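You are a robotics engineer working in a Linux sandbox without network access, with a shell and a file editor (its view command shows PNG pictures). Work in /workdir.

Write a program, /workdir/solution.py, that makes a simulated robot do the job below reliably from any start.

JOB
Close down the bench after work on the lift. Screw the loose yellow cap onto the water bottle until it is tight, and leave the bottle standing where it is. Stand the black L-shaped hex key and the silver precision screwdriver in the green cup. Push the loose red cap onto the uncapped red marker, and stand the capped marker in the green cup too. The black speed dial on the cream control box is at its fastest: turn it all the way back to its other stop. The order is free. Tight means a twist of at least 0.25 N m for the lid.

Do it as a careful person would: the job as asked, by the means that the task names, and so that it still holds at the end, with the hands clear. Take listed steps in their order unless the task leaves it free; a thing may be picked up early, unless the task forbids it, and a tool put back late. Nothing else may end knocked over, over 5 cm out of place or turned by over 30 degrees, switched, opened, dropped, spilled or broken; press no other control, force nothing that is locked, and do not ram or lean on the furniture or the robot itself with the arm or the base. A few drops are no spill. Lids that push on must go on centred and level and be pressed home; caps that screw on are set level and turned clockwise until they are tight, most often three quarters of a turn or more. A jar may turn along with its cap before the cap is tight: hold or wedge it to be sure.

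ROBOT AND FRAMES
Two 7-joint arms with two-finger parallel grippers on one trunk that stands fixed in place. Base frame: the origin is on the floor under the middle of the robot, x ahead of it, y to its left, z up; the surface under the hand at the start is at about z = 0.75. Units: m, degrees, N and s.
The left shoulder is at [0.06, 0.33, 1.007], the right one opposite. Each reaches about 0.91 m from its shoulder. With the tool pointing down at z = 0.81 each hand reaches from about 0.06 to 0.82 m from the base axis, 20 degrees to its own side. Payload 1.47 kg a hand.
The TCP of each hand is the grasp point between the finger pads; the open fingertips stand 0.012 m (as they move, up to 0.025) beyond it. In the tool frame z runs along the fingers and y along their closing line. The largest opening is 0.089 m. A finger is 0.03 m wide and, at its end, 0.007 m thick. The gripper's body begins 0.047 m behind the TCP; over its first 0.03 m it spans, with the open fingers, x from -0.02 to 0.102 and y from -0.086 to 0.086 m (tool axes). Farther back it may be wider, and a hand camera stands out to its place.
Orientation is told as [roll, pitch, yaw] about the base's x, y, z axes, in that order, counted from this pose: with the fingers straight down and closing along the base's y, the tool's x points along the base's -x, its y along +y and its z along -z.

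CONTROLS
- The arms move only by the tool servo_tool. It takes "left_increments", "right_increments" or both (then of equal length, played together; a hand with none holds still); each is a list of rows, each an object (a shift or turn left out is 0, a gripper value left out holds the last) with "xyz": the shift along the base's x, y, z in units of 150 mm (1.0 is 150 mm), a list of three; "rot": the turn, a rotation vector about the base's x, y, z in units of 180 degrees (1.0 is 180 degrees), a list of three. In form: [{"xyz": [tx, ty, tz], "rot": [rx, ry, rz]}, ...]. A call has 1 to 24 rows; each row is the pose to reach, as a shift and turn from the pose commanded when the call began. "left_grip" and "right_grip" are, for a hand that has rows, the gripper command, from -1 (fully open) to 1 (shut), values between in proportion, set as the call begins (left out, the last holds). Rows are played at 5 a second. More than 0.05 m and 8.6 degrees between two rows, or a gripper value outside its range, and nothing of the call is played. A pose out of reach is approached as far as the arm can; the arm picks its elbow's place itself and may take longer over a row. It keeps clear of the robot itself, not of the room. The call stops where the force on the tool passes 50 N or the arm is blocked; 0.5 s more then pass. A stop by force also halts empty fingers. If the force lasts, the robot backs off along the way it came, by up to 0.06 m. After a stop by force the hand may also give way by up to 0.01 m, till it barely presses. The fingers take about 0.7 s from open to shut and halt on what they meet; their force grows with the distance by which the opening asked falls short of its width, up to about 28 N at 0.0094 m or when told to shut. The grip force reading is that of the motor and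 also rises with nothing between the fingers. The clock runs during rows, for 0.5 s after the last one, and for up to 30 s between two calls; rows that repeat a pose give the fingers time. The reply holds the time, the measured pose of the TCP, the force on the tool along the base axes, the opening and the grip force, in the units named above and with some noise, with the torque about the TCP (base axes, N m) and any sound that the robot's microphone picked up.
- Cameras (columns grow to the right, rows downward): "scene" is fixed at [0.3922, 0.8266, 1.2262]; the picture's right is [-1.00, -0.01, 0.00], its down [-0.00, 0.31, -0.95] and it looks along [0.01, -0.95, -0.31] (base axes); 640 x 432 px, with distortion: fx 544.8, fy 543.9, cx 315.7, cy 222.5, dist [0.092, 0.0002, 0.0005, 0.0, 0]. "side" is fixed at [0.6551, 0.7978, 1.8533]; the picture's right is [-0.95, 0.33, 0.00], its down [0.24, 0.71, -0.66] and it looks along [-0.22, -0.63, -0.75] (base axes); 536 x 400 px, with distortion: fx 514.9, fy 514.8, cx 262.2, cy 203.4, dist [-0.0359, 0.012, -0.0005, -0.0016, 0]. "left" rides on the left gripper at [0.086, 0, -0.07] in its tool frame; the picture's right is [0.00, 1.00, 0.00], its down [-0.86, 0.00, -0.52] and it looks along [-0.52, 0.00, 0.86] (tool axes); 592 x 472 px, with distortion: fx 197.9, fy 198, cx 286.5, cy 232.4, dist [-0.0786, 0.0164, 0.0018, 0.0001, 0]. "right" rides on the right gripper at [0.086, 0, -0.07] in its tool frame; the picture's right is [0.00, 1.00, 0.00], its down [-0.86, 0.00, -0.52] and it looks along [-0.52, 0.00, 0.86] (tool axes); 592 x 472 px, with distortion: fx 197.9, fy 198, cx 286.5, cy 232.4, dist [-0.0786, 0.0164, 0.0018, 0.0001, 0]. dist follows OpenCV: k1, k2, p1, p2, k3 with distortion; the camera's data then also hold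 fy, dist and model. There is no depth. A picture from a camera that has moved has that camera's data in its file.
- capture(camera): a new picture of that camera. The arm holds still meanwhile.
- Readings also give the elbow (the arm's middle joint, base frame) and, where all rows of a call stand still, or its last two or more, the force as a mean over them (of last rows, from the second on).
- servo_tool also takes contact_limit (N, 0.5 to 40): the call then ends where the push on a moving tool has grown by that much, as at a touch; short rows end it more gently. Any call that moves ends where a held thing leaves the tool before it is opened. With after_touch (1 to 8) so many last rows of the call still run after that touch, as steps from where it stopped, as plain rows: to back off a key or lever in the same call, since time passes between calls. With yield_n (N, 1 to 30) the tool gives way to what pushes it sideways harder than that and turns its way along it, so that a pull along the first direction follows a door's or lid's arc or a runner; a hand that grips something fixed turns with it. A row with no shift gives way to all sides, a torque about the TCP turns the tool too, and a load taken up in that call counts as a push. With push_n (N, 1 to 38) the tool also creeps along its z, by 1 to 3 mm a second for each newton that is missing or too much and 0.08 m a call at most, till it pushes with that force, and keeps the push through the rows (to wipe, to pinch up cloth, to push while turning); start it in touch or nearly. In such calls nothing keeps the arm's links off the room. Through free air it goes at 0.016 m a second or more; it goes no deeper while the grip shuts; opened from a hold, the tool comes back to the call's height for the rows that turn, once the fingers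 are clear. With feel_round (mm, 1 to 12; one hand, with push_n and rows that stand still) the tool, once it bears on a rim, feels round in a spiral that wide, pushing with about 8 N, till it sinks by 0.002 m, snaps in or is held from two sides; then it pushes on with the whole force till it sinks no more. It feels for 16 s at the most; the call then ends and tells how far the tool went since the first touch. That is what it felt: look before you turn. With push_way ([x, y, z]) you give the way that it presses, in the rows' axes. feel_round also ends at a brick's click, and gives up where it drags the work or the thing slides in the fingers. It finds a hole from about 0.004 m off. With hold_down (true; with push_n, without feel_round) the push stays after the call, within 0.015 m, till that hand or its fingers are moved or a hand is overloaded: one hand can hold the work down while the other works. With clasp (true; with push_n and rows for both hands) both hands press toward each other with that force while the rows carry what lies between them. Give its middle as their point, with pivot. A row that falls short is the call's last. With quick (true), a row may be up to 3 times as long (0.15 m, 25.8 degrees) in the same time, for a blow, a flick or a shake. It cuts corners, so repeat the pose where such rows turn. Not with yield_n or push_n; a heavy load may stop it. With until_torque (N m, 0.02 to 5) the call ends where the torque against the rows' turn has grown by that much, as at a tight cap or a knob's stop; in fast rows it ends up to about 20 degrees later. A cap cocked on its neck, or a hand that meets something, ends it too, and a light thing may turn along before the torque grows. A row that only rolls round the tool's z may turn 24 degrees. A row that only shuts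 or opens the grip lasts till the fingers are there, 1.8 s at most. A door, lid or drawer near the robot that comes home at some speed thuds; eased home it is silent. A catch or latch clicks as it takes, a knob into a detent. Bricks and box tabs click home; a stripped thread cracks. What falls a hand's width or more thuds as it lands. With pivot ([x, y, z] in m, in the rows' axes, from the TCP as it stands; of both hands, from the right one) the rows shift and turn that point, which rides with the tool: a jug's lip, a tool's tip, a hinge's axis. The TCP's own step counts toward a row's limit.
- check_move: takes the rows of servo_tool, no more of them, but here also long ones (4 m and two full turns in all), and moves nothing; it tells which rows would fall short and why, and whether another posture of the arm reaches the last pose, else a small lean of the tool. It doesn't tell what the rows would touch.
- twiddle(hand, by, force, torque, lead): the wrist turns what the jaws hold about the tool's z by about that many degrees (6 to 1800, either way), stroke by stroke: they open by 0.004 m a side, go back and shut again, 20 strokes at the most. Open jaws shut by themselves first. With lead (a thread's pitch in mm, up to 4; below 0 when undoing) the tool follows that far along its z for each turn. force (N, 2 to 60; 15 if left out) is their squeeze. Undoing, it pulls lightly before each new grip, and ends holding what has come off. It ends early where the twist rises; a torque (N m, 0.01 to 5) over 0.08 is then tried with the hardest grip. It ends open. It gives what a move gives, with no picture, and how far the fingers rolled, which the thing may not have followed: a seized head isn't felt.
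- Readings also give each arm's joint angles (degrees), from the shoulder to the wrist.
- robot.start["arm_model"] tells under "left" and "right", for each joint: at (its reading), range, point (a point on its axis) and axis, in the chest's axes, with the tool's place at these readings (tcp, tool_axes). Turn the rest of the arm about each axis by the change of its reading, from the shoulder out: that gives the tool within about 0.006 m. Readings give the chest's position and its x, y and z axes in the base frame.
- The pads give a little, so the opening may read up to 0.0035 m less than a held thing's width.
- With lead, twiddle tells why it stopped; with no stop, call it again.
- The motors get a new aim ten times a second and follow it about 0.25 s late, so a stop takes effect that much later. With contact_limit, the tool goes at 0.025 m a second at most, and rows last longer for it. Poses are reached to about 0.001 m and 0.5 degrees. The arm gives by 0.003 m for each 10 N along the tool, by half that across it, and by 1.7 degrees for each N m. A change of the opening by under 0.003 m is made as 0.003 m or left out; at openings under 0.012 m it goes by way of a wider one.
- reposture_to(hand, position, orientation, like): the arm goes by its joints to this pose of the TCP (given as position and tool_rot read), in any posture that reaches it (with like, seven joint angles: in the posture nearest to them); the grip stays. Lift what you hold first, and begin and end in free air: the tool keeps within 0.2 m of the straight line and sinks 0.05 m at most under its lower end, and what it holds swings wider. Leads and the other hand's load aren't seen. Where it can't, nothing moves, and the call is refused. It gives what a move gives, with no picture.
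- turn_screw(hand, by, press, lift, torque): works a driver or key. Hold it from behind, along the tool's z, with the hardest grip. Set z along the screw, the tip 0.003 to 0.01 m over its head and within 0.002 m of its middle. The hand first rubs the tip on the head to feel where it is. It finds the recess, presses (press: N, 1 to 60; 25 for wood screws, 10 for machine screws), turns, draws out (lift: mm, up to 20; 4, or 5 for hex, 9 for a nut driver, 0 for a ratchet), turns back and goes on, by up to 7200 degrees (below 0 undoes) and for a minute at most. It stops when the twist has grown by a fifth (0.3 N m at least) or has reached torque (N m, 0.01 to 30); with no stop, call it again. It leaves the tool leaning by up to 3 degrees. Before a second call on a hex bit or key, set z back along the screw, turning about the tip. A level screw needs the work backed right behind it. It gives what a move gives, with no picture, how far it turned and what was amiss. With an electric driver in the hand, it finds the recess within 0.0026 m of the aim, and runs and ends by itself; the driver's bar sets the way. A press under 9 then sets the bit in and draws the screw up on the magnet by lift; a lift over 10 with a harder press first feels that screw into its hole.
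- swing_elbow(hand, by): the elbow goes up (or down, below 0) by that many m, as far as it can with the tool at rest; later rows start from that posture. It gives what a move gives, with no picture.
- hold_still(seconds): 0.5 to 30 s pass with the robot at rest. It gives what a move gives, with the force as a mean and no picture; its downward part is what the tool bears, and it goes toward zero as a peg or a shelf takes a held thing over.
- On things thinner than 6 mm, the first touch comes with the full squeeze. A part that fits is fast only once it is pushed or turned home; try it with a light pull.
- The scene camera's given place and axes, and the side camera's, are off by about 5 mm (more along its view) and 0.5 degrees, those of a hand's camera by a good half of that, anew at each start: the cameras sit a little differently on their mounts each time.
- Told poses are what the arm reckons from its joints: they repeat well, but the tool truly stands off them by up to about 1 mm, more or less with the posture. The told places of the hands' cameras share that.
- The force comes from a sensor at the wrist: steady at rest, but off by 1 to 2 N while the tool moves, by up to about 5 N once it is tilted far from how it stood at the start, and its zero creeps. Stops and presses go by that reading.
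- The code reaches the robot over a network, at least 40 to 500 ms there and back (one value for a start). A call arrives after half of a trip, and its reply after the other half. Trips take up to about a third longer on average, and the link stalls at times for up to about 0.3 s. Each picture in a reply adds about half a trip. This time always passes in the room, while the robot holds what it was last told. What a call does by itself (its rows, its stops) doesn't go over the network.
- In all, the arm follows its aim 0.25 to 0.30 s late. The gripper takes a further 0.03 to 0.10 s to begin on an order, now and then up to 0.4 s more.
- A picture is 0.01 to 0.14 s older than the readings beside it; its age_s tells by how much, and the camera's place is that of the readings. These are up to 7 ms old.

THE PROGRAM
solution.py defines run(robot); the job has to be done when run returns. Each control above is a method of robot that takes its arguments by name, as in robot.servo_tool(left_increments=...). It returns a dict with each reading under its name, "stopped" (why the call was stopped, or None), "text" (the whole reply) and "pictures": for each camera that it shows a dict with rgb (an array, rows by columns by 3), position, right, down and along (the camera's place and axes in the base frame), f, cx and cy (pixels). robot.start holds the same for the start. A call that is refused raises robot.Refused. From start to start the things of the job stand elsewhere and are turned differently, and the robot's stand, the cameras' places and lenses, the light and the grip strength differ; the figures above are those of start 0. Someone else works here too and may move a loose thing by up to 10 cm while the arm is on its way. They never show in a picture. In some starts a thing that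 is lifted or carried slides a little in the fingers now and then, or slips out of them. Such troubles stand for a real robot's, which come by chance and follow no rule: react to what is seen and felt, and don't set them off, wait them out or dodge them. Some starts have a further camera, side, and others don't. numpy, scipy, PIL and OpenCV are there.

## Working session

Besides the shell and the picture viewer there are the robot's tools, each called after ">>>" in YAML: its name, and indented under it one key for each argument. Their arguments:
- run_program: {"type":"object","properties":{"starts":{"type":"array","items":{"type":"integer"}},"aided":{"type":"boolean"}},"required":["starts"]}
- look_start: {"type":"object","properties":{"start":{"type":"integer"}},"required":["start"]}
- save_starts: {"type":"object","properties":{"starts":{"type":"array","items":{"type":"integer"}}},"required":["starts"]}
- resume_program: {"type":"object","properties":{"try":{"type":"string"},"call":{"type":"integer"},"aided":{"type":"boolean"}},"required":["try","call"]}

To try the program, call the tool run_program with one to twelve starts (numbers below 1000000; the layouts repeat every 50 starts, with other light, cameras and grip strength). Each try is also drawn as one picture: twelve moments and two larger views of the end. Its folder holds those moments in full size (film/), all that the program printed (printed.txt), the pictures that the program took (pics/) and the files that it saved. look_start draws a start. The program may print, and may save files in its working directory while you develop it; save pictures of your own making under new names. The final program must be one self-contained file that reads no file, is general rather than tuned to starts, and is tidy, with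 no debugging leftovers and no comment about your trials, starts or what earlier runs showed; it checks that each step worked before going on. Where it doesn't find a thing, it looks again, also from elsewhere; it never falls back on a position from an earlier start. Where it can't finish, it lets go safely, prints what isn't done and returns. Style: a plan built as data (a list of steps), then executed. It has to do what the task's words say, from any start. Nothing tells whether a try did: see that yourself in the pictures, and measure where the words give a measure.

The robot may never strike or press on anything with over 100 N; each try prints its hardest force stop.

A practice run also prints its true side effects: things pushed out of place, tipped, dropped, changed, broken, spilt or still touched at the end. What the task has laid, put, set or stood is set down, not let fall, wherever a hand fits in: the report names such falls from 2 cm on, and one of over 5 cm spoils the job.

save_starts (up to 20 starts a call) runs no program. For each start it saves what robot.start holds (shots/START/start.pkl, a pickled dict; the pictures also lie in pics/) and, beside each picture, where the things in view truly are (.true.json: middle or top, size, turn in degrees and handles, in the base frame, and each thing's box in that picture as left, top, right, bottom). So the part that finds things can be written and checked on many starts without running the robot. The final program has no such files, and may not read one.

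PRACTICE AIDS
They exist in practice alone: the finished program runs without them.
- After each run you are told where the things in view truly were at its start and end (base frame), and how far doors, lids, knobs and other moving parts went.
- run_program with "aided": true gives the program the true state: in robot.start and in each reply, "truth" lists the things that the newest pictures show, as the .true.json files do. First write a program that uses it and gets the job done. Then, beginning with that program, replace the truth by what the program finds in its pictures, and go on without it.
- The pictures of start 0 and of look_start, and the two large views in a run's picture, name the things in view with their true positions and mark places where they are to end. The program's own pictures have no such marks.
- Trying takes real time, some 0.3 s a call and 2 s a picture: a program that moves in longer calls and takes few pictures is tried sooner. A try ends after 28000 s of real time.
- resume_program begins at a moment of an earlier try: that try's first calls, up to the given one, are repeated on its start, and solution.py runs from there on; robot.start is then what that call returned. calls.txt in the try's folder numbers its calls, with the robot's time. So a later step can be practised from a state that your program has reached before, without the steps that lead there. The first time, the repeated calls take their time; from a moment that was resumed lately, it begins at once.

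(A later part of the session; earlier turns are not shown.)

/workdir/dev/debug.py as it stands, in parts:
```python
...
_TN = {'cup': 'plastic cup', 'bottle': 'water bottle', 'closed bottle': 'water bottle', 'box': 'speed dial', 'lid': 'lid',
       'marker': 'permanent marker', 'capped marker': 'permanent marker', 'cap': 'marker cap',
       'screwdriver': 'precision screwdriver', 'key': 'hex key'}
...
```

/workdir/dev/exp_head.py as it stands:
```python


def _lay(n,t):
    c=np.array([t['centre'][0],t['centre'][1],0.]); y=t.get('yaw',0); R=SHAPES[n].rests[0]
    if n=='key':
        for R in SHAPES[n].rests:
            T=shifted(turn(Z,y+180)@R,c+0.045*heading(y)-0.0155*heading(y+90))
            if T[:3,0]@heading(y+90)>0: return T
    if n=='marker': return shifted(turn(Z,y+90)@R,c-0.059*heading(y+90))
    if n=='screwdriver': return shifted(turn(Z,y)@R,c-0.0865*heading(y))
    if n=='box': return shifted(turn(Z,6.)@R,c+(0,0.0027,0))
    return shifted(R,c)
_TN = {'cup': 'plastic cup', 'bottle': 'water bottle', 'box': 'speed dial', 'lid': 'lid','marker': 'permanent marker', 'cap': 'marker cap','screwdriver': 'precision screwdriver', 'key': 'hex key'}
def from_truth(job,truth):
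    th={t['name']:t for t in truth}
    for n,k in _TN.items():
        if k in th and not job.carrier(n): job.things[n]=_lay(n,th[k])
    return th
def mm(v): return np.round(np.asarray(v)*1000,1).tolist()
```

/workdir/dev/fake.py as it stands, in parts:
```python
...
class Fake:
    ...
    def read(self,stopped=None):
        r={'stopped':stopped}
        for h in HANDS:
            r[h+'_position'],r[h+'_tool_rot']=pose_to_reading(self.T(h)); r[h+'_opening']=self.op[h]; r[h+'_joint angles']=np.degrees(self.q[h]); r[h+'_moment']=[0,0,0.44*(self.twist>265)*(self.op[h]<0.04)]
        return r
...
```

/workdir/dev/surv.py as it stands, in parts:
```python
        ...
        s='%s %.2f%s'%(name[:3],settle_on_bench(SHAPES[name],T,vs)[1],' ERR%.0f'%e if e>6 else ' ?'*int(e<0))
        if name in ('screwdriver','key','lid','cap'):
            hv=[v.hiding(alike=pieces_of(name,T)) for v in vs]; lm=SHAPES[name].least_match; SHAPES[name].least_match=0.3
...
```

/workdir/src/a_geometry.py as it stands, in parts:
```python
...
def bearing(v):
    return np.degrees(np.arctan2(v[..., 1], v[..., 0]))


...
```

```bash
cd /workdir && sed -n 340,680p src/g_job.py
```

```text
        if len(best):
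            arms = [np.concatenate([moved_spheres(poses[best], gripper_spheres(WIDTHS["cap"])),
                                    self.rig.arms[hand].link_spheres(self.rig.arms[hand].solve(poses[best])[0])], 1)
                    for hand, poses in ((marker_hand, markers), (cap_hand, caps))]
            room = least_gap(*arms)
            merits[best] += np.where(room > 0.008, 100 * np.minimum(room, 0.025), -np.inf)
        best = best[best_first(merits[best], 5)]
        return markers[best], caps[best], axes[best]

    def look_at_cap(self, marker_hand, cap_hand, afresh):
        """The poses of marker and cap. Each hand's view tells how far the cap's mouth is beside the marker's neck."""
        views = [self.look(marker_hand), self.look(cap_hand)]
        for hand, name in ((marker_hand, "marker"), (cap_hand, "cap")):
            clear = self.without_others(views, name)
            if afresh or match_of(SHAPES[name], self.carried(hand), clear) < 0.6:
                if self.refit_load(hand, views) < 0.7 * SHAPES[name].least_match:
                    raise Trouble(f"the {name} is not to be seen in the hand")
        marker, cap = self.carried(marker_hand), self.carried(cap_hand)
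        asides = np.array([unit(np.cross(marker[:3, 2], cap[:3, 3] - view.camera[:3, 3])) for view in views])
        offsets = [(seen_aside(view, cap, (0.002, 0.008), PEN_RADIUS, aside),
                    seen_aside(view, marker, (0.096, 0.106), NECK_RADIUS, aside)) for view, aside in zip(views, asides)]
        offsets = [0.0 if None in pair else pair[0] - pair[1] for pair in offsets]
        return marker, shifted(cap, np.linalg.pinv(asides, 0.2) @ offsets)

    def aim_cap(self, marker_hand, cap_hand):
        """Holds the cap in line with the marker, its mouth a little before the tip."""
        for looks in range(6):
            marker, cap = self.look_at_cap(marker_hand, cap_hand, afresh=looks == 0)
            aimed = frame(at(marker, (0, 0, MARKER_LENGTH + 0.007)), marker[:3, 2], cap[:3, 0])
            self.line(cap_hand, aimed @ np.linalg.inv(cap) @ self.rig.pose(cap_hand), step=0.01)
            if looks and np.linalg.norm(np.cross((aimed - cap)[:3, 3], marker[:3, 2])) < 0.0007:
                break

    def cap_gap(self, marker_hand, cap_hand):
        """How far the cap has yet to go."""
        return (np.linalg.inv(self.carried(marker_hand)) @ self.carried(cap_hand))[2, 3] - BARREL_END

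    def push_cap(self, marker_hand, cap_hand, feel):
        """Slides the cap over the neck, feeling for it if so told, and presses it; True if it has gone home."""
        way = -self.carried(marker_hand)[:3, 2]
        self.rig.heard = ""
        self.shift(cap_hand, (self.cap_gap(marker_hand, cap_hand) + 0.003) * way, step=0.002, contact_limit=4.0)
        if feel and self.cap_gap(marker_hand, cap_hand) > 0.013:
            self.press(cap_hand, way, 8.0, feel_round=3.0)
        if self.cap_gap(marker_hand, cap_hand) > 0.013:
            return False
        for force in (22.0, 32.0):
            if "snap" not in self.rig.heard:
                self.press(cap_hand, way, force, rows=10)
        self.press(cap_hand, way, 4.0, rows=6)
        self.look_at_cap(marker_hand, cap_hand, afresh=True)
        return self.cap_gap(marker_hand, cap_hand) < (0.007 if "snap" in self.rig.heard else 0.0)

    def take_marker_and_cap(self):
        """Gives the hands that hold them. One that is hard to get at is taken first, while the other hand can help."""
        places = {name: self.poses()[name] if self.carrier(name) else self.locate(name) for name in ("marker", "cap")}
        nearer = "left" if places["cap"][1, 3] > places["marker"][1, 3] else "right"
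        ease = {(name, hand): self.ease(name, hand) for name in places for hand in HANDS}
        cap_hand = max(HANDS, key=lambda hand: ease["cap", hand] + ease["marker", OTHER[hand]] + 0.3 * (hand == nearer))
        for name, hand in sorted((("marker", OTHER[cap_hand]), ("cap", cap_hand)), key=ease.get):
            if not self.carrier(name):
                self.take(name, [hand])
        return OTHER[cap_hand], cap_hand

    def cap_marker(self):
        marker_hand, cap_hand = self.take_marker_and_cap()
        markers, caps, axes = self.meetings(marker_hand, cap_hand)
        if len(markers):
            self.make_way(cap_hand, markers[0, :3, 3])
        k = self.go(marker_hand, markers)
        if k is None or self.go(cap_hand, shifted(caps[[k]], 0.06 * axes[k]), onward=lambda _: caps[[k]]) is None:
            raise Trouble("found no way to bring cap and marker together")
        for tries in range(4):
            self.aim_cap(marker_hand, cap_hand)
            if self.push_cap(marker_hand, cap_hand, feel=tries > 0):
                return self.keep_capped_marker(marker_hand, cap_hand)
            back = 0.042 - self.cap_gap(marker_hand, cap_hand)
            self.shift(cap_hand, back * self.carried(marker_hand)[:3, 2], step=0.01)
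        raise Trouble("the cap does not go home")

    def keep_capped_marker(self, marker_hand, cap_hand):
        """Lets go with the hand that has the worse way to the cup."""
        grips = {marker_hand: self.held[marker_hand][1], cap_hand: self.held[cap_hand][1] @ pose(-BARREL_END * Z)}
        merits = {hand: self.cup_merit("capped marker", hand, grips[hand]) for hand in HANDS if "cup" in self.things}
        keeper = max(HANDS, key=lambda hand: max(merits.get(hand, 0.0), -10.0) + (hand == cap_hand))
        self.join("marker", "cap", "capped marker")
        self.held = {keeper: ("capped marker", grips[keeper])}
        self.release(OTHER[keeper], 0.02)
        self.line(OTHER[keeper], self.rig.pose(OTHER[keeper]) @ pose(-0.06 * Z), step=0.02)

    # ---- the cup

    def clear_round_cup(self):
        """Moves marker and cap away from where the screwdriver may come to lean over them."""
        self.let_go()
        for name in ("marker", "cap") if "cap" in self.loose else ():
            if np.linalg.norm((at(self.locate(name), 0.03 * Z) - self.locate("cup")[:3, 3])[:2]) < OVERHANG:
                self.move_aside(name, HANDS)

    def cup_spots(self, name, grip, short):
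        """Poses, in the cup's frame, in which the thing leans toward the wall and the hand keeps clear of it."""
        shape, hand, count = SHAPES[name], gripper_spheres(WIDTHS[name] + 0.01), 4000
        upward = 1.0 if np.linalg.inv(grip)[2, 3] > shape.middle[2] else -1.0
        fall, foot, spin, *sides = self.random.uniform((0.004, 0, 0, 0, 0), (0.025, 1, 360, 360, 360), (count, 5)).T
        feet = heading(sides[0]) * 0.02 * np.sqrt(foot)[:, None]
        tops = heading(sides[1]) * (CUP_RIM - WIDTHS[name] / 2 - fall)[:, None]
        spots = shifted(standing_in_cup(shape, upward, feet, tops, spin), short * Z)
        tilt = np.degrees(np.arccos(abs(spots[:, 2, 2])))
        room = inside_cup(moved_spheres(spots, shape.spheres[::2]))
        fits = np.flatnonzero((tilt > 4) & (tilt < 22) & (room > 0.003))
        tools = spots[fits] @ np.linalg.inv(grip)
        gaps, liking = from_cup_wall(moved_spheres(tools, hand)), (np.sqrt(foot) - 0.03 * tilt - 50 * fall)[fits]
        merits = liking + 150 * np.minimum(gaps, 0.012) + 60 * np.minimum(room[fits], 0.007) - tools[:, 2, 2]
        best = best_first(np.where(gaps > 0.004, merits + self.random.random(len(gaps)), -np.inf), 40)
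        spots = turn(Z, self.random.uniform(0, 15, (len(best), 1)) + np.arange(0, 360, 15)) @ spots[fits[best], None]
        spots, merits = spots.reshape(-1, 4, 4), np.repeat(liking[best], 24) - 150 * short
        way = [moved_spheres(shifted(spots, rise * way_out(name, spots)), shape.spheres[::2])
               for rise in np.arange(0, 0.16, 0.02)]
        for inside in self.snags + [moved_spheres(T, SHAPES[other].spheres[::2]) for other, T in self.in_cup.items()]:
            gaps = np.min([least_gap(spheres, inside[inside[:, 2] > 0.012]) for spheres in way], 0)
            merits += 150 * np.minimum(gaps, 0.008) - 2 * (gaps < 0.001)
        return spots, merits

    def cup_goals(self, name, hand, grip):
        """Tool poses that stand the thing in the cup, or as nearly as the hand fits in, and the merit of each."""
        cup = self.locate("cup")
        own = ["marker", "cap", name] if name == "capped marker" else [name]
        space = self.space(hand, own + [OTHER[hand]], WIDTHS[name] + 0.01, loaded=False, doubt=0.0)
        for short in (0.0, 0.01, 0.035)[:2 + any(WIDTHS[other] > WIDTHS[name] for other in self.in_cup)]:
            spots, merits = self.cup_spots(name, grip, short)
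            goals = cup @ spots @ np.linalg.inv(grip)
            merits += space.merits(goals)
            usable = np.isfinite(merits)
            merits[usable] += 0.3 * space.merits(self.drawn_out(name, goals[usable], grip, self.cup_lift()))
            if np.isfinite(merits).any():
                break
        return goals, merits

    def cup_merit(self, name, hand, grip):
        return self.cup_goals(name, hand, grip)[1].max(initial=-np.inf)

    def cup_lift(self):
        """From how far above its place a thing is lowered."""
        tops = [apply(T, SHAPES[name].outline)[:, 2].max() for name, T in self.in_cup.items()]
        return 0.018 + max([CUP_HEIGHT] + tops)

    def drawn_out(self, name, tools, grip, rise):
        return shifted(tools, rise * way_out(name, np.linalg.inv(self.things["cup"]) @ tools @ grip))

    def aim_over_cup(self, hand):
        """Brings the load over the cup and looks at both, from the side too; gives the pose that stands it, or None."""
        name, lift = self.held[hand][0], self.cup_lift()
        for _ in range(4):
            goals, merits = self.cup_goals(name, hand, self.held[hand][1])
            goals = goals[best_first(merits, 18)[::3]]
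            hovers = self.drawn_out(name, goals, self.held[hand][1], lift)
            self.make_way(OTHER[hand], self.things["cup"][:3, 3])
            k = self.go(hand, hovers, onward=lambda k: between(hovers[k], goals[k]))
            if k is None:
                return None
            spot = np.linalg.inv(self.things["cup"]) @ goals[k] @ self.held[hand][1]
            views = [self.look(hand)]
            self.notice_changes(views, "cup")
            if OTHER[hand] not in self.held:
                view = self.watch(OTHER[hand], at(self.carried(hand), SHAPES[name].middle), (25, 60), (0.14, 0.28),
                                  lambda sights: 2.5 * abs(sights @ goals[k, :3, 1]))
                views += [view] if view else []
            self.refit_load(hand, views, "cup")
            if self.refit("cup", views) is not None:
                goal = self.things["cup"] @ spot @ np.linalg.inv(self.held[hand][1])
                space = self.space(hand, opening=WIDTHS[name] + 0.01, loaded=False, doubt=0.0)
                hover = self.drawn_out(name, goal, self.held[hand][1], lift)
                path = np.array([*between(self.rig.pose(hand), hover, 0.02), *between(hover, goal, 0.02)])
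                if (space.hand_gaps(goal) > 0.002 and np.linalg.norm((goal - goals[k])[:3, 3]) < 0.02
                        and self.can_follow(hand, space, path)):
                    self.line(hand, hover, step=0.02)
                    return goal
        raise Trouble("could not take aim at the cup")

    def fell_into_cup(self, name):
        """Whether a thing that fell near the cup is seen in it."""
        return (name in self.fallen and np.linalg.norm((self.fallen[name] - self.locate("cup")[:3, 3])[:2]) < 0.15
                and name in self.look_into_cup("left", name))

    def stand_in_cup(self, name):
        if name in self.missing():
            self.survey()
            if name in self.missing() and self.fell_into_cup(name):
                return
        for _ in range(4):
            hand = self.carrier(name) or self.take(name, HANDS, lambda hand, grip: self.cup_merit(name, hand, grip))
            goal = self.aim_over_cup(hand)
            if goal is None:
                self.set_down(hand)
                continue
            hover, cup = self.rig.pose(hand), self.things["cup"]
            nearly = self.drawn_out(name, goal, self.held[hand][1], 0.015)
            if not self.line(hand, nearly, step=0.005, contact_limit=3.0):
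                self.line(hand, shifted(goal, -0.004 * Z), step=0.0015, contact_limit=2.0)
            spot = np.linalg.inv(cup) @ self.carried(hand)
            foot = min(moved_spheres(spot, SHAPES[name].spheres), key=lambda sphere: sphere[2])
            arrived = foot[2] - foot[3] < CUP_FLOOR + 0.016 or self.rig.pose(hand)[2, 3] < goal[2, 3] + 0.002
            if arrived and match_of(SHAPES["cup"], cup, self.without_others([self.look(hand)], "cup")) > 0.62:
                self.in_cup[name], self.snags = spot, []
                self.release(hand, 0.01)
                self.line(hand, hover, step=0.02)
                return self.check_in_cup(name, hand)
            self.snags += [] if arrived else [foot[None]]
            self.line(hand, hover, step=0.02)
        raise Trouble(f"the {name} does not go down into the cup")

    def find_in_cup(self, name, view, evidence, upward):
        """The pose, in the cup's frame, upright or against the wall, that explains the most evidence; how surely."""
        shape, cup, last = SHAPES[name], self.things["cup"], self.in_cup.get(name)
        limits = np.array([CUP_FOOT, CUP_FOOT, CUP_RIM, CUP_RIM, 180.0])
        tried = self.random.uniform(-limits, limits, (30000, 5))
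        tried[::20, 2:4] = tried[::20, :2]
        for spread in (0.2, 0.12, 0.07, 0.04, 0.02):
            feet, tops = (np.pad(tried[:, k:k + 2], ((0, 0), (0, 1))) for k in (0, 2))
            poses = standing_in_cup(shape, upward, feet, tops, tried[:, 4])
            spheres = moved_spheres(poses, shape.spheres[::2])
            leans = inside_cup(np.where(spheres[..., 2:3] > 0.05, spheres, 1.0)) < 0.005
            upright = (abs(poses[:, 2, 2]) > 0.998) & shape.round
            fits = np.flatnonzero((leans | upright) & (inside_cup(spheres) > -0.003))[:3000]
            gains, sizes = explained(shape, cup @ poses[fits], view, evidence[[int(name != "key"), 2]])
            moved = 0.0 if last is None else np.linalg.norm(
                spheres[fits] - moved_spheres(last, shape.spheres[::2]), axis=-1).mean(-1)
            best = np.argsort(2000 * np.minimum(moved, 0.015) - gains)[:12]
            kept = tried[fits[best]]
            tried = np.concatenate([kept, self.random.normal(np.repeat(kept, 40, 0), spread * limits)])
        return gains[best[0]] / (sizes[best[0]] + 100), poses[fits[best[0]]]

    def look_into_cup(self, hand, *sought):
        """Finds how the things in the cup stand now, the thick ones first; gives the names of those that it sees."""
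        mouth = at(self.locate("cup"), (0, 0, CUP_HEIGHT))
        self.make_way(OTHER[hand], mouth)
        view = self.watch(hand, mouth, (10, 35), (0.09, 0.16), lambda sights: -12 * sights[:, 2]) or self.look(hand)
        names, seen = sorted({*self.in_cup, *sought}, key=WIDTHS.get, reverse=True), []
        if self.refit("cup", [view]) is None:
            return seen
        evidence = cup_evidence(self.without_others([view], "cup", *names)[0], self.things["cup"])
        for name in names:
            upwards = [np.sign(self.in_cup[name][2, 2])] if name in self.in_cup else [1.0, -1.0]
            sureness, T = max((self.find_in_cup(name, view, evidence, upward) for upward in upwards),
                              key=lambda fit: fit[0])
            if sureness > (0.25 if name in self.in_cup else 0.35):
                self.in_cup[name] = T
                seen.append(name)
                evidence *= 1 - cv2.dilate(view.cover(pieces_of(name, self.things["cup"] @ T)), np.ones((7, 7)))
        return seen

    def check_in_cup(self, name, hand):
        """Makes sure of a thing that was let go in the cup: it is seen in there, or else nowhere round the cup."""
        if name not in self.look_into_cup(hand):
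            spot = self.in_cup.pop(name)
            self.survey()
            if name in self.things or "cup" not in self.things:
                raise Trouble(f"the {name} is not in the cup")
            self.in_cup[name] = spot

    # ---- between the steps

    def recover(self):
        """Opens the fingers that carry nothing and lets go of the bottle; frees both hands to look for a lost thing."""
        for hand in HANDS:
            if hand not in self.held and hand != self.holder and self.rig.opening(hand) < 0.04:
                self.release(hand)
        if self.holder and not self.carrier("lid"):
            self.lid_on_neck()
        self.free_bottle()
        if self.lost:
            self.let_go()

    def let_go(self):
        for hand in list(self.held):
            self.set_down(hand)

    def withdraw(self):
        for hand in HANDS:
            self.park(hand)


@dataclass
class Step:
    title: str
    action: str
    arguments: tuple = ()
    after: str = ""


PLAN = [
    Step("screw the lid onto the bottle", "close_bottle"),
    Step("turn the speed dial to slow", "turn_dial"),
    Step("stand the hex key in the cup", "stand_in_cup", ("key",)),
    Step("make room round the cup", "clear_round_cup"),
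    Step("stand the screwdriver in the cup", "stand_in_cup", ("screwdriver",)),
    Step("push the cap onto the marker", "cap_marker"),
    Step("stand the marker in the cup", "stand_in_cup", ("capped marker",), after="push the cap onto the marker"),
]
PASSES, ATTEMPTS = 3, 4     # through the plan, and at each step that is not done in a pass


def attempt(title, action, *arguments):
    try:
        action(*arguments)
        return True
    except Trouble as trouble:
        print(f"{title}: {trouble}")
    except (ArithmeticError, LookupError, TypeError, ValueError, cv2.error) as error:
        print(f"{title}: could not be worked out ({error!r})")
    return False


def run(robot):
    job, done = Job(robot), set()
    attempt("look over the bench", job.survey)
    for step in PLAN * PASSES:
        if step.title in done or (step.after and step.after not in done):
            continue
        for _ in range(ATTEMPTS):
            if attempt(step.title, getattr(job, step.action), *step.arguments):
                done.add(step.title)
                break
            attempt("get free", job.recover)
        else:
            attempt("let go", job.let_go)
    attempt("withdraw", job.withdraw)
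    for step in PLAN:
        print(("done: " if step.title in done else "NOT done: ") + step.title)
```

```bash
cd /workdir && cat src/e_bench.py
```

```text
# ---------------------------------------------------------------- what is where, and getting about

PARKED = {hand: tool((0.3, 0.52 * SIDE[hand], 1.08), 70.0 * SIDE[hand]) for hand in HANDS}
LOOKOUTS = [((0.42, 0.3, 1.05), 80.0), ((0.55, 0.16, 1.05), 10.0), ((0.36, 0.12, 1.05), 120.0),
            ((0.56, 0.4, 1.05), 30.0), ((0.33, 0.42, 1.05), -40.0), ((0.42, 0.1, 1.05), -30.0)]
HOVER = 0.07
TALL = ("bottle", "closed bottle", "cup")
WIDTHS = {"lid": 2 * LID_RADIUS, "cap": 2 * PEN_RADIUS, "marker": 2 * PEN_RADIUS, "capped marker": 2 * PEN_RADIUS,
          "key": 2 * KEY_RADIUS, "screwdriver": 0.015}


def near(T, name, reach=0.14):
    x, y, _ = at(T, SHAPES[name].middle)
    return x - reach, x + reach, y - reach, y + reach


def apart(name, A, B):
    """How far the thing's outline lies apart between two of its poses."""
    return np.linalg.norm(apply(A, SHAPES[name].outline) - apply(B, SHAPES[name].outline), axis=1).max()


class Bench:
    """Keeps track of the things, looks at them and moves the hands among them."""

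    def __init__(self, robot):
        self.rig, self.random = Rig(robot), np.random.default_rng(0)
        self.loose = ["cup", "box", "bottle", "marker", "lid", "cap", "screwdriver", "key"]
        self.things, self.in_cup, self.held, self.fallen, self.lost = {}, {}, {}, {}, []
        self.top, self.clutter, self.earlier, self.wood = None, np.zeros((0, 3)), [], dict.fromkeys(HANDS, WOOD)
        self.first_pictures = {hand: [robot.start["pictures"][hand]] for hand in HANDS}
        self.mounts = {hand: np.linalg.inv(self.rig.pose(hand)) @ told_camera(self.first_pictures[hand][0])
                       for hand in HANDS}
        self.first_stances = [self.stance(hand, self.first_pictures[hand][0]) for hand in HANDS]

    def carrier(self, name):
        return next((hand for hand, (load, _) in self.held.items() if load == name), None)

    def carried(self, hand):
        return self.rig.pose(hand) @ self.held[hand][1]

    def poses(self):
        """Where each thing is whose place is known."""
        in_cup = {name: self.things["cup"] @ T for name, T in self.in_cup.items() if "cup" in self.things}
        return {**self.things, **in_cup, **{name: self.carried(hand) for hand, (name, _) in self.held.items()}}

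    def missing(self):
        return [name for name in self.loose if name not in self.poses() and name not in self.in_cup]

    def join(self, first, second, whole):
        """Notes that two things have become one."""
        self.loose = [name for name in self.loose if name not in (first, second)] + [whole]
        self.things.pop(second, None)
        if first in self.things:
            self.things[whole] = self.things.pop(first)

    # ---- looking

    def stance(self, hand, picture):
        """A picture with the pose of its hand, and the pieces of that hand and of the other arm."""
        own, other = ([apply(self.rig.pose(h), piece) for piece in gripper_outlines(self.rig.opening(h))]
                      for h in (hand, OTHER[hand]))
        spheres = self.rig.spheres(OTHER[hand])
        other += [skin(sphere[None] * (1, 1, 1, 1.15), 40) for sphere in spheres[spheres[:, 3] > 0.02]]
        return hand, picture, self.rig.pose(hand), own, other

    def view(self, hand, picture, T, own, other):
        view = View(picture, T @ self.mounts[hand], self.wood[hand], other).hiding(before=own)
        view.cues()
        self.wood[hand] = view.wood
        if self.top is not None:
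            view.back_with(self.top)
        return view

    def look(self, hand):
        return self.view(*self.stance(hand, self.rig.picture(hand)))

    def without_others(self, views, name=None, *beside):
        """The views without the robot and the known things, as far as they can hide or resemble the one named."""
        poses, cues, cleared = self.poses(), SHAPES[name].cues if name else (), []
        parts = [(part.cue, apply(T, part.outline)) for other, T in poses.items()
                 if other != name and other not in beside for part in SHAPES[other].parts]
        for view in views:
            far = view.depth(apply(poses[name], SHAPES[name].outline)).mean() if name in poses else np.inf
            alike, before, behind = [], [], []
            for cue, piece in parts + [("", piece) for piece in view.other_arm]:
                (alike if cue in cues else behind if view.depth(piece).min() > far else before).append(piece)
            cleared.append(view.hiding(alike, before, behind))
        return cleared

    def refit(self, name, views, *beside):
        """Finds a thing again at or near its last place; forgets it if it is not there."""
        views, last = self.without_others(views, name, *beside), self.things.pop(name)
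        T = search(name, views, self.top, self.earlier, near(last, name), last)
        if T is not None:
            self.things[name] = T
        return T

    def notice_changes(self, views, *but):
        """Follows any thing that the views show to have left its place."""
        for name, last in list(self.things.items()):
            shape = SHAPES[name]
            clear = [] if name in but else self.without_others(views, name)
            if (any(patch.shares.min() > 0.5 for patch in patches_of(shape, last, clear, 0.9))
                    and match_of(shape, last, clear, 1.6) < (0.72 if name == "cup" else 0.6 * shape.least_match)):
                T = search(name, clear, self.top, self.earlier, near(last, name), last)
                self.things[name] = last if T is None else T

    def lookout_stances(self, lookout):
        (x, y, z), camera_side = lookout
        stances = []
        for hand in HANDS:
            goal = tool((x, y * SIDE[hand], z), camera_side * SIDE[hand])
            if hand not in self.held and self.go(hand, goal[None], FULL_OPEN) is not None:
                stances.append(self.stance(hand, self.rig.picture(hand)))
        return stances

    def first_views(self):
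        """Looks over the bench, and learns from that how the cameras sit and where the bench ends."""
        stances = self.first_stances + self.lookout_stances(LOOKOUTS[0]) + self.lookout_stances(LOOKOUTS[1])
        for hand in HANDS:
            pictures = [picture for h, picture, *_ in stances if h == hand]
            self.mounts[hand] = find_mount(pictures, self.mounts[hand], self.rig.opening(hand))
        views = [self.view(*stance) for stance in stances]
        self.top = find_bench_top(self.without_others(views))
        for view in views:
            view.back_with(self.top)
        return views

    def survey(self, lookalike=()):
        """Looks from one place after another until every loose thing is found, but not in the look-alike pieces."""
        first = self.top is None
        views, lookouts = (self.first_views(), LOOKOUTS[2:]) if first else ([], LOOKOUTS)
        for lookout in [None] * first + lookouts:
            if lookout:
                views += [self.view(*stance) for stance in self.lookout_stances(lookout)]
                self.notice_changes(views[-2:])
            for name in self.missing() if views else []:
                clear = [view.hiding(alike=lookalike) for view in self.without_others(views, name)]
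                T = search(name, clear, self.top, self.earlier)
                if T is not None:
                    self.things[name] = T
                if T is not None and not self.earlier:
                    own = cKDTree(apply(T, SHAPES[name].spheres[:, :3]))
                    self.clutter = self.clutter[own.query(self.clutter)[0] > 0.025]
            if not self.missing():
                break
        self.lost = self.missing()
        if first:
            views = self.without_others(views)
            self.clutter = np.concatenate([find_clutter(views), fence_of(self.top)])
            known = [piece for name, T in self.things.items() for piece in pieces_of(name, T)]
            self.earlier = [view.hiding(alike=known) for view in views[:6]] if not self.missing() else []

    def look_elsewhere(self, name):
        """Takes a thing that can't be got at for a look-alike, if it is then found in another place."""
        last, self.earlier = self.locate(name), []
        del self.things[name]
        self.survey(pieces_of(name, last))
        self.things.setdefault(name, last)

    def locate(self, name):
        if name not in self.things:
            self.survey()
        if name not in self.things:
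            raise Trouble(f"the {name} is not to be seen")
        return self.things[name]

    def watch(self, hand, point, leans, distances, merit_of=None):
        """A view of the point from this hand, or None; merit_of tells how good each direction of sight is."""
        sides, lean, distance = self.random.uniform(*np.transpose([(-180, 180), leans, distances]), (400, 3)).T
        poses = tool(point, sides, lean) @ pose(-distance[:, None] * Z)
        eyes = at(poses, self.mounts[hand][:3, 3])
        sights = unit(point - eyes)
        merits = self.space(hand).merits(poses, 0.03) - 8 * distance + (merit_of(sights) if merit_of else 0.0)
        tall = [self.rig.spheres(OTHER[hand])] + [moved_spheres(T, SHAPES[name].spheres[::20])
                                                  for name, T in self.things.items() if name in TALL]
        rays = np.pad(np.linspace(eyes, point, 8, axis=1)[:, :5], ((0, 0), (0, 0), (0, 1)))
        merits -= 4 * (least_gap(rays, np.concatenate(tall)) < 0.02)
        behind = point + sights * (TABLE - point[2]) / np.minimum(sights[:, 2:], -0.01)
        merits -= 3 * (inset(self.top, behind) < min(0.08, point[2] - TABLE))
        return None if self.go(hand, poses[best_first(merits, 6)], 0.06) is None else self.look(hand)

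    def refit_load(self, hand, views, *beside):
        """Finds how the load really sits: it can have slid between the pads, or turned on them."""
        name, grip = self.held[hand]
        shape, plain = (SHAPES["lid in hand"], 0.65) if name == "lid" else (SHAPES[name], 0.8)
        T, views = self.rig.pose(hand), self.without_others(views, name, *beside)
        pinch = pose((0, 0, fingertip(WIDTHS[name]) - 0.008))
        x, y, z = T[:3, :3].T

        def fit(slid):
            fitted = refine(shape, T @ slid, views, (0.002 * x, 0.0008 * y, 0.002 * z),
                            (0.008 * x, 0.05 * y, 0.008 * z), (np.linalg.inv(slid) @ pinch)[:3, 3])
            return match_of(shape, fitted, views), np.linalg.inv(T) @ fitted

        match, slid = fit(grip)
        if match < plain:
            slides = [pinch @ pose((dx, 0, dz)) @ turn(Y, angle) @ np.linalg.inv(pinch) @ grip
                      for dx, dz in ((0, 0), (-0.008, 0), (0.008, 0), (0, 0.008), (0, -0.008))
                      for angle in (0, -8, 8, -17, 17, -28, 28, -40, 40)]
            other = fit(max(slides, key=lambda slide: match_of(shape, T @ slide, views, 2.0)))
            match, slid = other if other[0] > match + 0.1 else (match, slid)
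        if match > 0.7 * shape.least_match:
            self.held[hand] = name, slid
        return match

    # ---- moving

    def space(self, hand, leave_out=(), opening=None, loaded=True, doubt=0.012):
        """What this hand has to keep clear of, but for the things or the other hand that are left out.

        What sticks out of the cup is thickened by doubt, as its lean is known only roughly.
        """
        name, grip = self.held.get(hand, (None, None))
        base = np.r_[self.rig.arms[OTHER[hand]].shoulder, 0.0] + [(0, 0, 0, 0.155), (0, 0, -0.17, 0.1)]
        filled = {thing: moved_spheres(T, SHAPES[thing].spheres) for thing, T in self.poses().items()
                  if thing not in leave_out and thing != name}
        for thing in set(filled) & set(self.in_cup):
            filled[thing][:, 3] += doubt * ramp(filled[thing][:, 2] - TABLE, CUP_HEIGHT, CUP_HEIGHT + 0.05)
        spheres = [*filled.values(), base] + ([] if OTHER[hand] in leave_out else [self.rig.spheres(OTHER[hand])])
        load = None
        if name and loaded:
            load = moved_spheres(grip, SHAPES[name].spheres[::1 + len(SHAPES[name].spheres) // 60])
        return Space(self.rig.arms[hand], np.concatenate([skin(np.concatenate(spheres)), self.clutter]),
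                     self.rig.opening(hand) if opening is None else opening, load)

    def check_loads(self):
        for hand, (name, _) in list(self.held.items()):
            if self.rig.opening(hand) < 0.45 * WIDTHS[name]:
                self.fallen[name] = at(self.carried(hand), SHAPES[name].middle)
                del self.held[hand]
                self.rig.call("hold_still", seconds=3.0)        # it has to lie still before it is looked for
                raise Trouble(f"the {name} slipped from the fingers")

    def play(self, hand, path, opening=None, **options):
        """Moves a hand, and makes sure afterwards that neither hand has lost its load."""
        stopped = self.rig.play(hand, path, opening, **options)
        self.check_loads()
        return stopped

    def line(self, hand, goal, opening=None, step=0.04, **options):
        path = between(self.rig.pose(hand), goal, step)
        return self.play(hand, np.concatenate([path, path[-1:]]), opening, **options)

    def shift(self, hand, by, **options):
        return self.line(hand, shifted(self.rig.pose(hand), by), **options)

    def fingers(self, hand, opening):
        self.play(hand, self.rig.pose(hand)[None], opening)

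    def release(self, hand, by=0.012):
        self.held.pop(hand, None)
        self.fingers(hand, self.rig.opening(hand) + by)

    def press(self, hand, way, force, rows=1, **options):
        self.play(hand, np.array([self.rig.pose(hand)] * rows), push_n=force, push_way=list(way), **options)

    def travel(self, hand, space, goal, onward, opening, most_drift):
        """Goes to the goal by rows, or with no most_drift by way of a swing aloft; False if there is no way."""
        start, posture = self.rig.pose(hand), self.rig.joints(hand)
        if most_drift:
            path = space.route(start, posture, goal, onward, most_drift)
            if path is None or not self.rig.gets_through(hand, np.concatenate([path, onward])):
                return False
            stopped = self.play(hand, path, opening)
        else:
            legs = space.detour(start, posture, goal, onward)
            if legs is None or not self.rig.gets_through(hand, legs[0]):
                return False
            stopped = self.play(hand, legs[0], opening)
            swung = not stopped and self.rig.reposture(hand, legs[2][0], legs[1])
            self.check_loads()
            if not stopped and not (swung and self.rig.gets_through(hand, np.concatenate([legs[2], onward]))):
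                return False
            stopped = stopped or self.play(hand, legs[2])
        shift, spin = difference(self.rig.pose(hand), goal)
        if stopped or np.linalg.norm(shift) > 0.008 or np.linalg.norm(spin) > 0.07:
            raise Trouble(f"the {hand} hand did not get through: {stopped or 'it fell short'}")
        return True

    def can_follow(self, hand, space, path):
        return space.passage(self.rig.joints(hand), path) is not None and self.rig.gets_through(hand, path)

    def get_clear(self, hand):
        """Moves a hand that is hemmed in to a freer place nearby; False if it is free as it is, or finds no way."""
        space, start = self.space(hand), self.rig.pose(hand)
        aloft = space.way_aloft(start, self.rig.joints(hand))
        if aloft and self.rig.gets_through(hand, aloft[0]):
            return False
        sizes = self.random.random((800, 1))
        shifts = self.random.uniform((-0.2, -0.2, 0.02), (0.2, 0.2, 0.2), (800, 3)) * sizes
        spins = Rotation.from_rotvec(self.random.normal(0.0, 0.4, (800, 3)) * sizes).as_matrix()
        goals = pose(start[:3, 3] + shifts, spins @ start[:3, :3])
        merits = space.merits(goals) + 10 * shifts[:, 2] - 5 * shifts @ unit(start[:3, 3] - space.arm.shoulder)
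        for goal in goals[best_first(merits, 300)]:
            path = between(start, goal, 0.02)
            if (space.is_free(np.array([start, goal]), min(0.004, space.hand_gaps(start) - 0.002))
                    and self.can_follow(hand, space, path)):
                return not self.play(hand, path, contact_limit=6.0)
        return False

    def go(self, hand, goals, opening=None, onward=lambda k: np.zeros((0, 4, 4))):
        """Takes the hand to the first of the goals to which there is a way; gives its number, or None."""
        manners = [(np.pi,), (None,)] if hand in self.held else [(1.0, None), (np.pi,)]
        for _ in range(4 if len(goals) else 0):
            space = self.space(hand, opening=opening)
            for drifts, k in itertools.product(manners, range(len(goals))):
                if any(self.travel(hand, space, goals[k], onward(k), opening, drift) for drift in drifts):
                    return k
            if not self.get_clear(hand):
                break
        return None

    def park(self, hand):
        if np.linalg.norm(difference(self.rig.pose(hand), PARKED[hand])[0]) > 0.1:
            self.go(hand, shifted(PARKED[hand], np.array([0 * Z, 0.08 * Z, 0.08 * X])))

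    def make_way(self, hand, point):
        """Leaves room for the other hand to work at the point. A load stays low, and well over the bench."""
        if hand not in self.held:
            return self.park(hand)
        space, now = self.space(hand), self.rig.pose(hand)
        x, y, spin = self.random.uniform((0.36, -0.1, -180), (0.68, 0.52, 180), (700, 3)).T
        poses = pose(np.stack([x, y * SIDE[hand], 0 * x], -1)) @ turn(Z, spin) @ pose(rotation=now[:3, :3])
        poses = np.concatenate([now[None], shifted(poses, (TABLE + HOVER - space.lowest(poses))[:, None] * Z)])
        lane = np.pad(np.linspace(self.rig.arms[OTHER[hand]].shoulder, point, 8), ((0, 0), (0, 1)))
        arm = np.concatenate([moved_spheres(poses, space.all), space.arm.link_spheres(space.arm.solve(poses)[0])], 1)
        room = least_gap(arm * (1, 1, 0, 1), lane * (1, 1, 0, 1))
        shift, spin = difference(now, poses)
        merits = (space.merits(poses, 0.03) + 40 * np.minimum(room, 0.2) - 3 * np.linalg.norm(shift, axis=1)
                  - 0.4 * np.linalg.norm(spin, axis=1) - 3 * (inset(self.top, poses[:, :3, 3]) < 0.1))
        if room[0] < 0.18 and merits.argmax() > 0:
            self.go(hand, poses[best_first(merits, 4)])
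```

```bash
cd /workdir && time python dev/surv.py 045_start83 045_start81 045_start164 045_start86; ls runs | tail -12
```

```text
040_start31
040_start33
040_start36
042_start31
043_start31
044_start31
045_start164
045_start176
045_start81
045_start83
045_start86
045_start89Traceback (most recent call last):
  File "/workdir/dev/surv.py", line 7, in <module>
    ds=[load(f'runs/{r}/s%03d.pkl'%n) for n in first+ns[4:6]]
        ~~~~^^^^^^^^^^^^^^^^^^^^^^^^^
  File "<string>", line 5, in load
FileNotFoundError: [Errno 2] No such file or directory: 'runs/045_start83/s001.pkl'

real	0m0.685s
user	0m0.833s
sys	0m0.048s
```

```bash
cd /workdir && ls runs/045_start83 | head -30; ls runs/045_start83 | wc -l; cat dev/off.py; cat dev/debug.py; df -h /workdir | tail -1
```

```text
calls.txt
clutter.pkl
film
film.png
log.txt
o000.jpg
o004.jpg
o008.jpg
o011.jpg
o014.jpg
o019.jpg
o022.jpg
o030.jpg
o032.jpg
o038.jpg
o039.jpg
o041.jpg
o042.jpg
o045.jpg
o046.jpg
o049.jpg
o050.jpg
o072.jpg
o080.jpg
o086.jpg
o089.jpg
o099.jpg
o1001.jpg
o1007.jpg
o1018.jpg
752
"""Offline: rebuild the job and its views from the pickles of a dev run."""
import sys,pickle,json,glob,time
exec(''.join(open(f).read() for f in sorted(glob.glob('src/[a-z]_*.py'))))
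exec(open('dev/exp_head.py').read())
def load(f): return pickle.load(open(f,'rb'))
S0=load('shots/0/start.pkl')
def rundir(r): return 'runs/'+r
def job_at(r,*ns):
    """job as it was at the last of the looks, and the views"""
    ds=[load(rundir(r)+'/s%03d.pkl'%n) for n in ns]; d=ds[-1]
    class R: start={**S0,**d['state']}
    job=Job(R); job.__dict__.update(d['job']); job.rig.state.update(d['state'])
    job.truth={}
    for x in ds: job.truth.update(x['truth'])
    def st(s):
        if len(s)==5: return s
        h,pic,T,p=s; return (h,pic,T,p[:7],p[7:]) if h=='left' else (h,pic,T,p[7:14],p[:7]+p[14:])
    return job,[job.view(*st(x['stance'])) for x in ds]
def centre(name,T):
    if name=='box': return at(T,(0,-0.0027,0.054))
    if name=='capped marker': return at(T,(0,0,0.059))
    if name=='screwdriver': return at(T,(0,0,0.0865))
    if 'bottle' in name or name=='neck': return at(T,(0,0,0.1065))
    return at(T,SHAPES[name].middle)
_TN.update({'capped marker':'permanent marker','closed bottle':'water bottle','neck':'water bottle'})
def err(job,name,T):
    t=job.truth.get(_TN[name]); return None if t is None or T is None else mm(centre(name,T)-t['centre'])
def cue_image(v):
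    m=v.cues(); im=np.zeros(v.rgb.shape,np.float32)
    for k,c in(('steel',(110,110,110)),('pale',(145,145,145)),('red',(0,0,255)),('yellow',(0,255,255)),('green',(0,200,0)),('blue',(255,60,0))): im+=m[k][...,None]*np.array(c)
    im[v.backed==0]=im[v.backed==0]*0.7+(60,50,0); im[v.seen==0]=im[v.seen==0]*0.5+(80,0,80); return im.clip(0,255).astype(np.uint8)
def tile(v,items,size=380,cue=False,focus=0,pad=25):
    """crop round items[focus] with all items=(name,T) drawn"""
    im=cue_image(v) if cue else v.rgb[...,::-1].astype(np.uint8)
    p=v.project(apply(items[focus][1],SHAPES[items[focus][0]].outline)); p=np.clip(p,0,v.rgb.shape[1::-1]); c=(p.min(0)+p.max(0))/2; s=np.ptp(p,axis=0).max()+2*pad; k=size/s
    M=np.array([[k,0,size/2-k*c[0]],[0,k,size/2-k*c[1]]]); im=cv2.warpAffine(im,M,(size,size),flags=cv2.INTER_CUBIC)
    for j,(n,T) in enumerate(items):
        for piece in pieces_of(n,T):
            if v.depth(piece).min()>0.01:
                q=v.project(piece)@M[:,:2].T+M[:,2]; cv2.polylines(im,[cv2.convexHull(np.round(np.clip(q,-4000,4000)*16).astype(np.int32))],True,[(255,0,255),(255,255,0),(0,255,0)][j%3],1,cv2.LINE_AA,4)
    return im
def sheet(ims,n=4,out='dev/m.png'):
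    ims=list(ims)
    while len(ims)%n: ims.append(ims[0]*0)
    cv2.imwrite(out,np.vstack([np.hstack(ims[k:k+n]) for k in range(0,len(ims),n)]))
def truth_of(i):
    th={}
    for f in glob.glob(f'shots/{i}/pics/*.true.json'):
        for t in json.load(open(f))['things']: th[t['name']]=t
    return th
def looks_of(d): return sorted(int(f[-7:-4]) for f in glob.glob(d+'/s*.pkl'))


# ================================================================ DEV ONLY
import pickle as _pk, time as _time, functools as _ft, traceback as _tb
_D = dict(n=0, truth={}, job=None, depth=0, t0=_time.time(), ncall=0, pend=[])
_TN = {'cup': 'plastic cup', 'bottle': 'water bottle', 'closed bottle': 'water bottle', 'box': 'speed dial', 'lid': 'lid',
       'marker': 'permanent marker', 'capped marker': 'permanent marker', 'cap': 'marker cap',
       'screwdriver': 'precision screwdriver', 'key': 'hex key'}
_log = open('log.txt', 'w')
def _p(*a):
    j = _D['job']; t = j.rig.state.get('t', 0) if j else 0
    print('%3d %5.0f' % (_D['ncall'], t), ' ' * _D['depth'] + ' '.join(str(x) for x in a), file=_log, flush=True)
def _r(v, k=1000, d=1): return np.round(np.asarray(v, float) * k, d).tolist()
def _centre(name, T):
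    if name == 'box': return at(T, (0, -0.0027, 0.054))
    if name == 'capped marker': return at(T, (0, 0, 0.059))
    if name == 'screwdriver': return at(T, (0, 0, 0.0865))
    if name in ('bottle', 'closed bottle'): return at(T, (0, 0, 0.1065))
    return at(T, SHAPES[name].middle)
def _err(name, T):
    t = _D['truth'].get(_TN[name])
    if T is None: return 'None (true %s)' % (t and t['centre'])
    s = 'at %s' % _r(_centre(name, T), 1000, 0)
    if t:
        s += ' err %s' % _r(_centre(name, T) - t['centre'])
        if name == 'box': s += ' head %.1f dialyaw %s' % (bearing(T[:3, 0]), t.get('now'))
        elif SHAPES[name].has_heading(T) and abs(T[2, 2]) < 0.3:
            s += ' dyaw %.1f' % ((bearing(T[:3, 2]) - t['yaw'] - {'key': 180, 'screwdriver': 0}.get(name, 90) + 180) % 360 - 180)
        else: s += ' tilt %.0f/%s' % (np.degrees(np.arccos(min(1, abs(T[2, 2])))), t.get('tilt'))
    return s
def _flush():
    j = _D['job']
    for n, view in _D['pend']:
        im = cv2.resize(view.rgb.astype(np.uint8)[..., ::-1], None, fx=2, fy=2, interpolation=cv2.INTER_CUBIC)
        for name, T in j.poses().items():
            for piece in pieces_of(name, T):
                if view.depth(piece).min() > 0.01:
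                    h = cv2.convexHull(np.round(np.clip(view.project(piece) * 2 + 0.5, -4000, 4000) * 16).astype(np.int32))
                    cv2.polylines(im, [h], True, (255, 0, 255), 1, cv2.LINE_AA, 4)
        cv2.imwrite('o%03d.jpg' % n, im, [cv2.IMWRITE_JPEG_QUALITY, 85])
    _D['pend'] = []
_call = Rig.call
def _call2(self, name, **k):
    if name != 'capture' and _D['job'] and _D['pend']: _flush()
    before = {h: self.pose(h) for h in HANDS}
    _D['ncall'] += 1
    try: r = _call(self, name, **k)
    except Trouble as e:
        _p('  . REFUSED', e, k.get('hand') and (np.degrees(self.joints(k['hand'])).round().tolist(), np.round(k['like']).tolist(), _r(self.pose(k['hand'])[:3, 3], 1000, 0), _r(k['position'], 1000, 0))); raise
    for t in r.get('truth', []) if name == 'capture' else []: _D['truth'][t['name']] = t
    if name == 'servo_tool':
        h = 'left' if 'left_increments' in k else 'right'
        opts = {a: b for a, b in k.items() if 'increments' not in a}
        for a in r:
            if 'leant' in a: _p('LEANT', a)
        if r['stopped'] or r.get('heard') or 'out of reach' in r['text'] or set(opts) - {'contact_limit', h + '_grip'} or opts.get(h + '_grip') == 1:
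            _p('  .', h[0], len(k[h + '_increments']), 'rows', {a: np.round(b, 2).tolist() for a, b in opts.items()}, '->', _r(self.pose(h)[:3, 3]), 'op', _r(self.opening(h)),
               'F', r[h + '_ft_force'], 'M', r[h + '_moment'], str(r['stopped'])[:40], r.get('heard', ''), [str(v)[:110] for a, v in r.items() if 'out of reach' in a])
    if name == 'check_move' and any('fall short' in a for a in r): _p('  . check', r['text'][:130])
    if name == 'reposture_to': _p('  . repost', k['hand'][0], r['stopped'], np.round(np.degrees(self.joints(k['hand'])) - k['like']).tolist())
    return r
Rig.call = _call2
def _wrap(cls, name, after=None, enter=True):
    f = getattr(cls, name)
    def w(s, *a, **k):
        _D['job'] = s
        if enter: _p(name, *[x for x in a if isinstance(x, (str, float))])
        _D['depth'] += enter
        try: r = f(s, *a, **k)
        except Trouble as e:
            if enter and not hasattr(e, 'told'): e.told = _p('TROUBLE', e)
            raise
        except Exception as e:
            if not hasattr(e, 'told'): e.told = _p('CRASH', _tb.format_exc()[-1200:])
            raise
        finally: _D['depth'] -= enter
        if after: after(s, r, *a)
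        return r
    setattr(cls, name, w)
_stance = Bench.stance
def _stance2(s, hand, picture):
    r = _stance(s, hand, picture); n = picture['n'] = _D['ncall'] + (900 if _D['ncall'] == 0 and hand == 'right' else 0)
    d = {k: v for k, v in s.__dict__.items() if k not in ('rig', 'first_pictures', 'first_stances', 'spots', 'earlier')}
    _pk.dump(dict(job=d, state={k: v for k, v in s.rig.state.items() if k not in ('pictures', 'text')}, stance=r, truth=dict(_D['truth'])), open('s%03d.pkl' % n, 'wb'))
    return r
Bench.stance = _stance2
_wrap(Bench, 'view', lambda s, v, h, p, *a: _D['pend'].append((p['n'], v)), False)
def _after_survey(s, r, *a):
    for n in s.loose: _p('  found', n, _err(n, s.poses().get(n)))
    _p('  clutter', len(s.clutter), 'top', np.round(s.top, 2).tolist()); _pk.dump(s.clutter, open('clutter.pkl', 'wb'))
_wrap(Bench, 'survey', _after_survey)
_wrap(Bench, 'refit', lambda s, r, n, *v: _p('refit', n, _err(n, r)), False)
_wrap(Job, 'refit_bottle', lambda s, r, v: _p('neck', _err('bottle', r)), False)
_wrap(Bench, 'refit_load', lambda s, r, h, *a: _p('load', s.held[h][0], 'match %.2f' % r, _err(s.held[h][0], s.carried(h)), 'grip', _r(s.held[h][1][:3, 3]), _r(s.held[h][1][:3, 2], 1, 2)), False)
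_wrap(Bench, 'go', lambda s, r, h, g, *a: r is None and _p('NO ROUTE', h, len(g)), False)
_wrap(Job, 'read_dial', lambda s, r, h: _p('dial', r, s.dial), False)
_wrap(Job, 'find_in_cup', lambda s, r, n, *a: _p('in cup', n, 'sure %.2f' % r[0], _err(n, s.things['cup'] @ r[1])), False)
_wrap(Job, 'cap_gap', lambda s, r, *a: _p('gap %.1f' % (1e3 * r)), False)
_wrap(Job, 'lid_on_neck', lambda s, r: _p('lid on neck', _err('lid', r)), False)
_wrap(Job, 'sits_well', lambda s, r, T: _p('sits', r, _r(T[:3, 3] - s.things['bottle'][:3, 3]), 'tilt %.1f' % np.degrees(np.arccos(min(1, T[2, 2])))), False)
_wrap(Job, 'turn_lid', lambda s, r, h, a: _p('turned', r, round(s.lid_turn), 'twist %.2f' % (s.rig.moment(h)[2] - a)), False)
_wrap(Job, 'find_mouth', lambda s, r, n, h: _p('mouth', r, n, _r(s.things[n][:3, 2], 1, 2), _D['truth'].get(_TN[n])))
_hol = hollowness
def hollowness(*a):
    r = _hol(*a); _p('hollowness %.2f' % r); return r
_wrap(Job, 'look_at_cap', lambda s, r, *a: _p('cap in marker frame', _r((np.linalg.inv(r[0]) @ r[1])[:3, 3]), _r((np.linalg.inv(r[0]) @ r[1])[:3, 2], 1, 3)), False)
_wrap(Job, 'lift_inward', lambda s, r, h: r and _p('lifted inward', _r(s.rig.pose(h)[:3, 3], 1000, 0)), False)
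for _n in ('get_clear', 'take', 'close_in', 'set_down', 'slide', 'close_bottle', 'hold_bottle', 'seat_lid', 'grip_lid', 'lift_lid', 'turn_dial', 'cap_marker', 'push_cap', 'keep_capped_marker',
           'stand_in_cup', 'clear_round_cup', 'aim_over_cup', 'check_in_cup', 'recover', 'let_go', 'withdraw'):
    if hasattr(Job, _n): _wrap(Job, _n)
_run = run
def run(robot):
    try: _run(robot)
    except Exception:
        _p(_tb.format_exc()); print(_tb.format_exc()[-900:])
    _flush(); _p('END wall %.0f cpu %.0f' % (_time.time() - _D['t0'], _time.process_time()))
/dev/vda        252G   17G   65G  21% /
```

```bash
cd /workdir && sed -i "s|def looks_of(d): return sorted(int(f\[-7:-4\]) for f in glob.glob(d+'/s\*.pkl'))|def looks_of(d): return sorted(int(f.split('/')[-1][1:-4]) for f in glob.glob(d+'/s*.pkl'))|" dev/off.py && cat >> dev/surv.py <<'E'
E
python - <<'E'
s=open('/workdir/dev/surv.py').read()
s=s.replace("        if name in ('screwdriver','key','lid','cap'):","        if name=='screwdriver': s+=' dyaw%.0f'%((bearing(T[:3,2])-job.truth[_TN[name]]['yaw']+180)%360-180)\n        if name in ('screwdriver','key','lid','cap') and 0:")
open('/workdir/dev/surv2.py','w').write(s)
E
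time python dev/surv2.py 045_start83 045_start81 045_start164 045_start86
```

```text
045_start83 cup 0.91 box 0.69 bot 0.53 mar 0.57 lid 0.94 cap 0.82 scr 0.62 dyaw3 key 0.83
045_start81 cup 0.95 box 0.73 bot 0.61 mar 0.61 lid 0.90 cap 0.76 scr 0.64 dyaw0 key 0.76
045_start164 cup 0.95 box 0.73 bot 0.49 mar 0.71 lid 0.90 cap 0.81 scr 0.72 dyaw-1 key 0.79
045_start86 cup 0.92 box 0.79 bot 0.66 mar 0.62 lid 0.92 cap 0.75 scr 0.76 dyaw0 key 0.74
real	0m54.133s
user	0m55.294s
sys	0m1.524s
```

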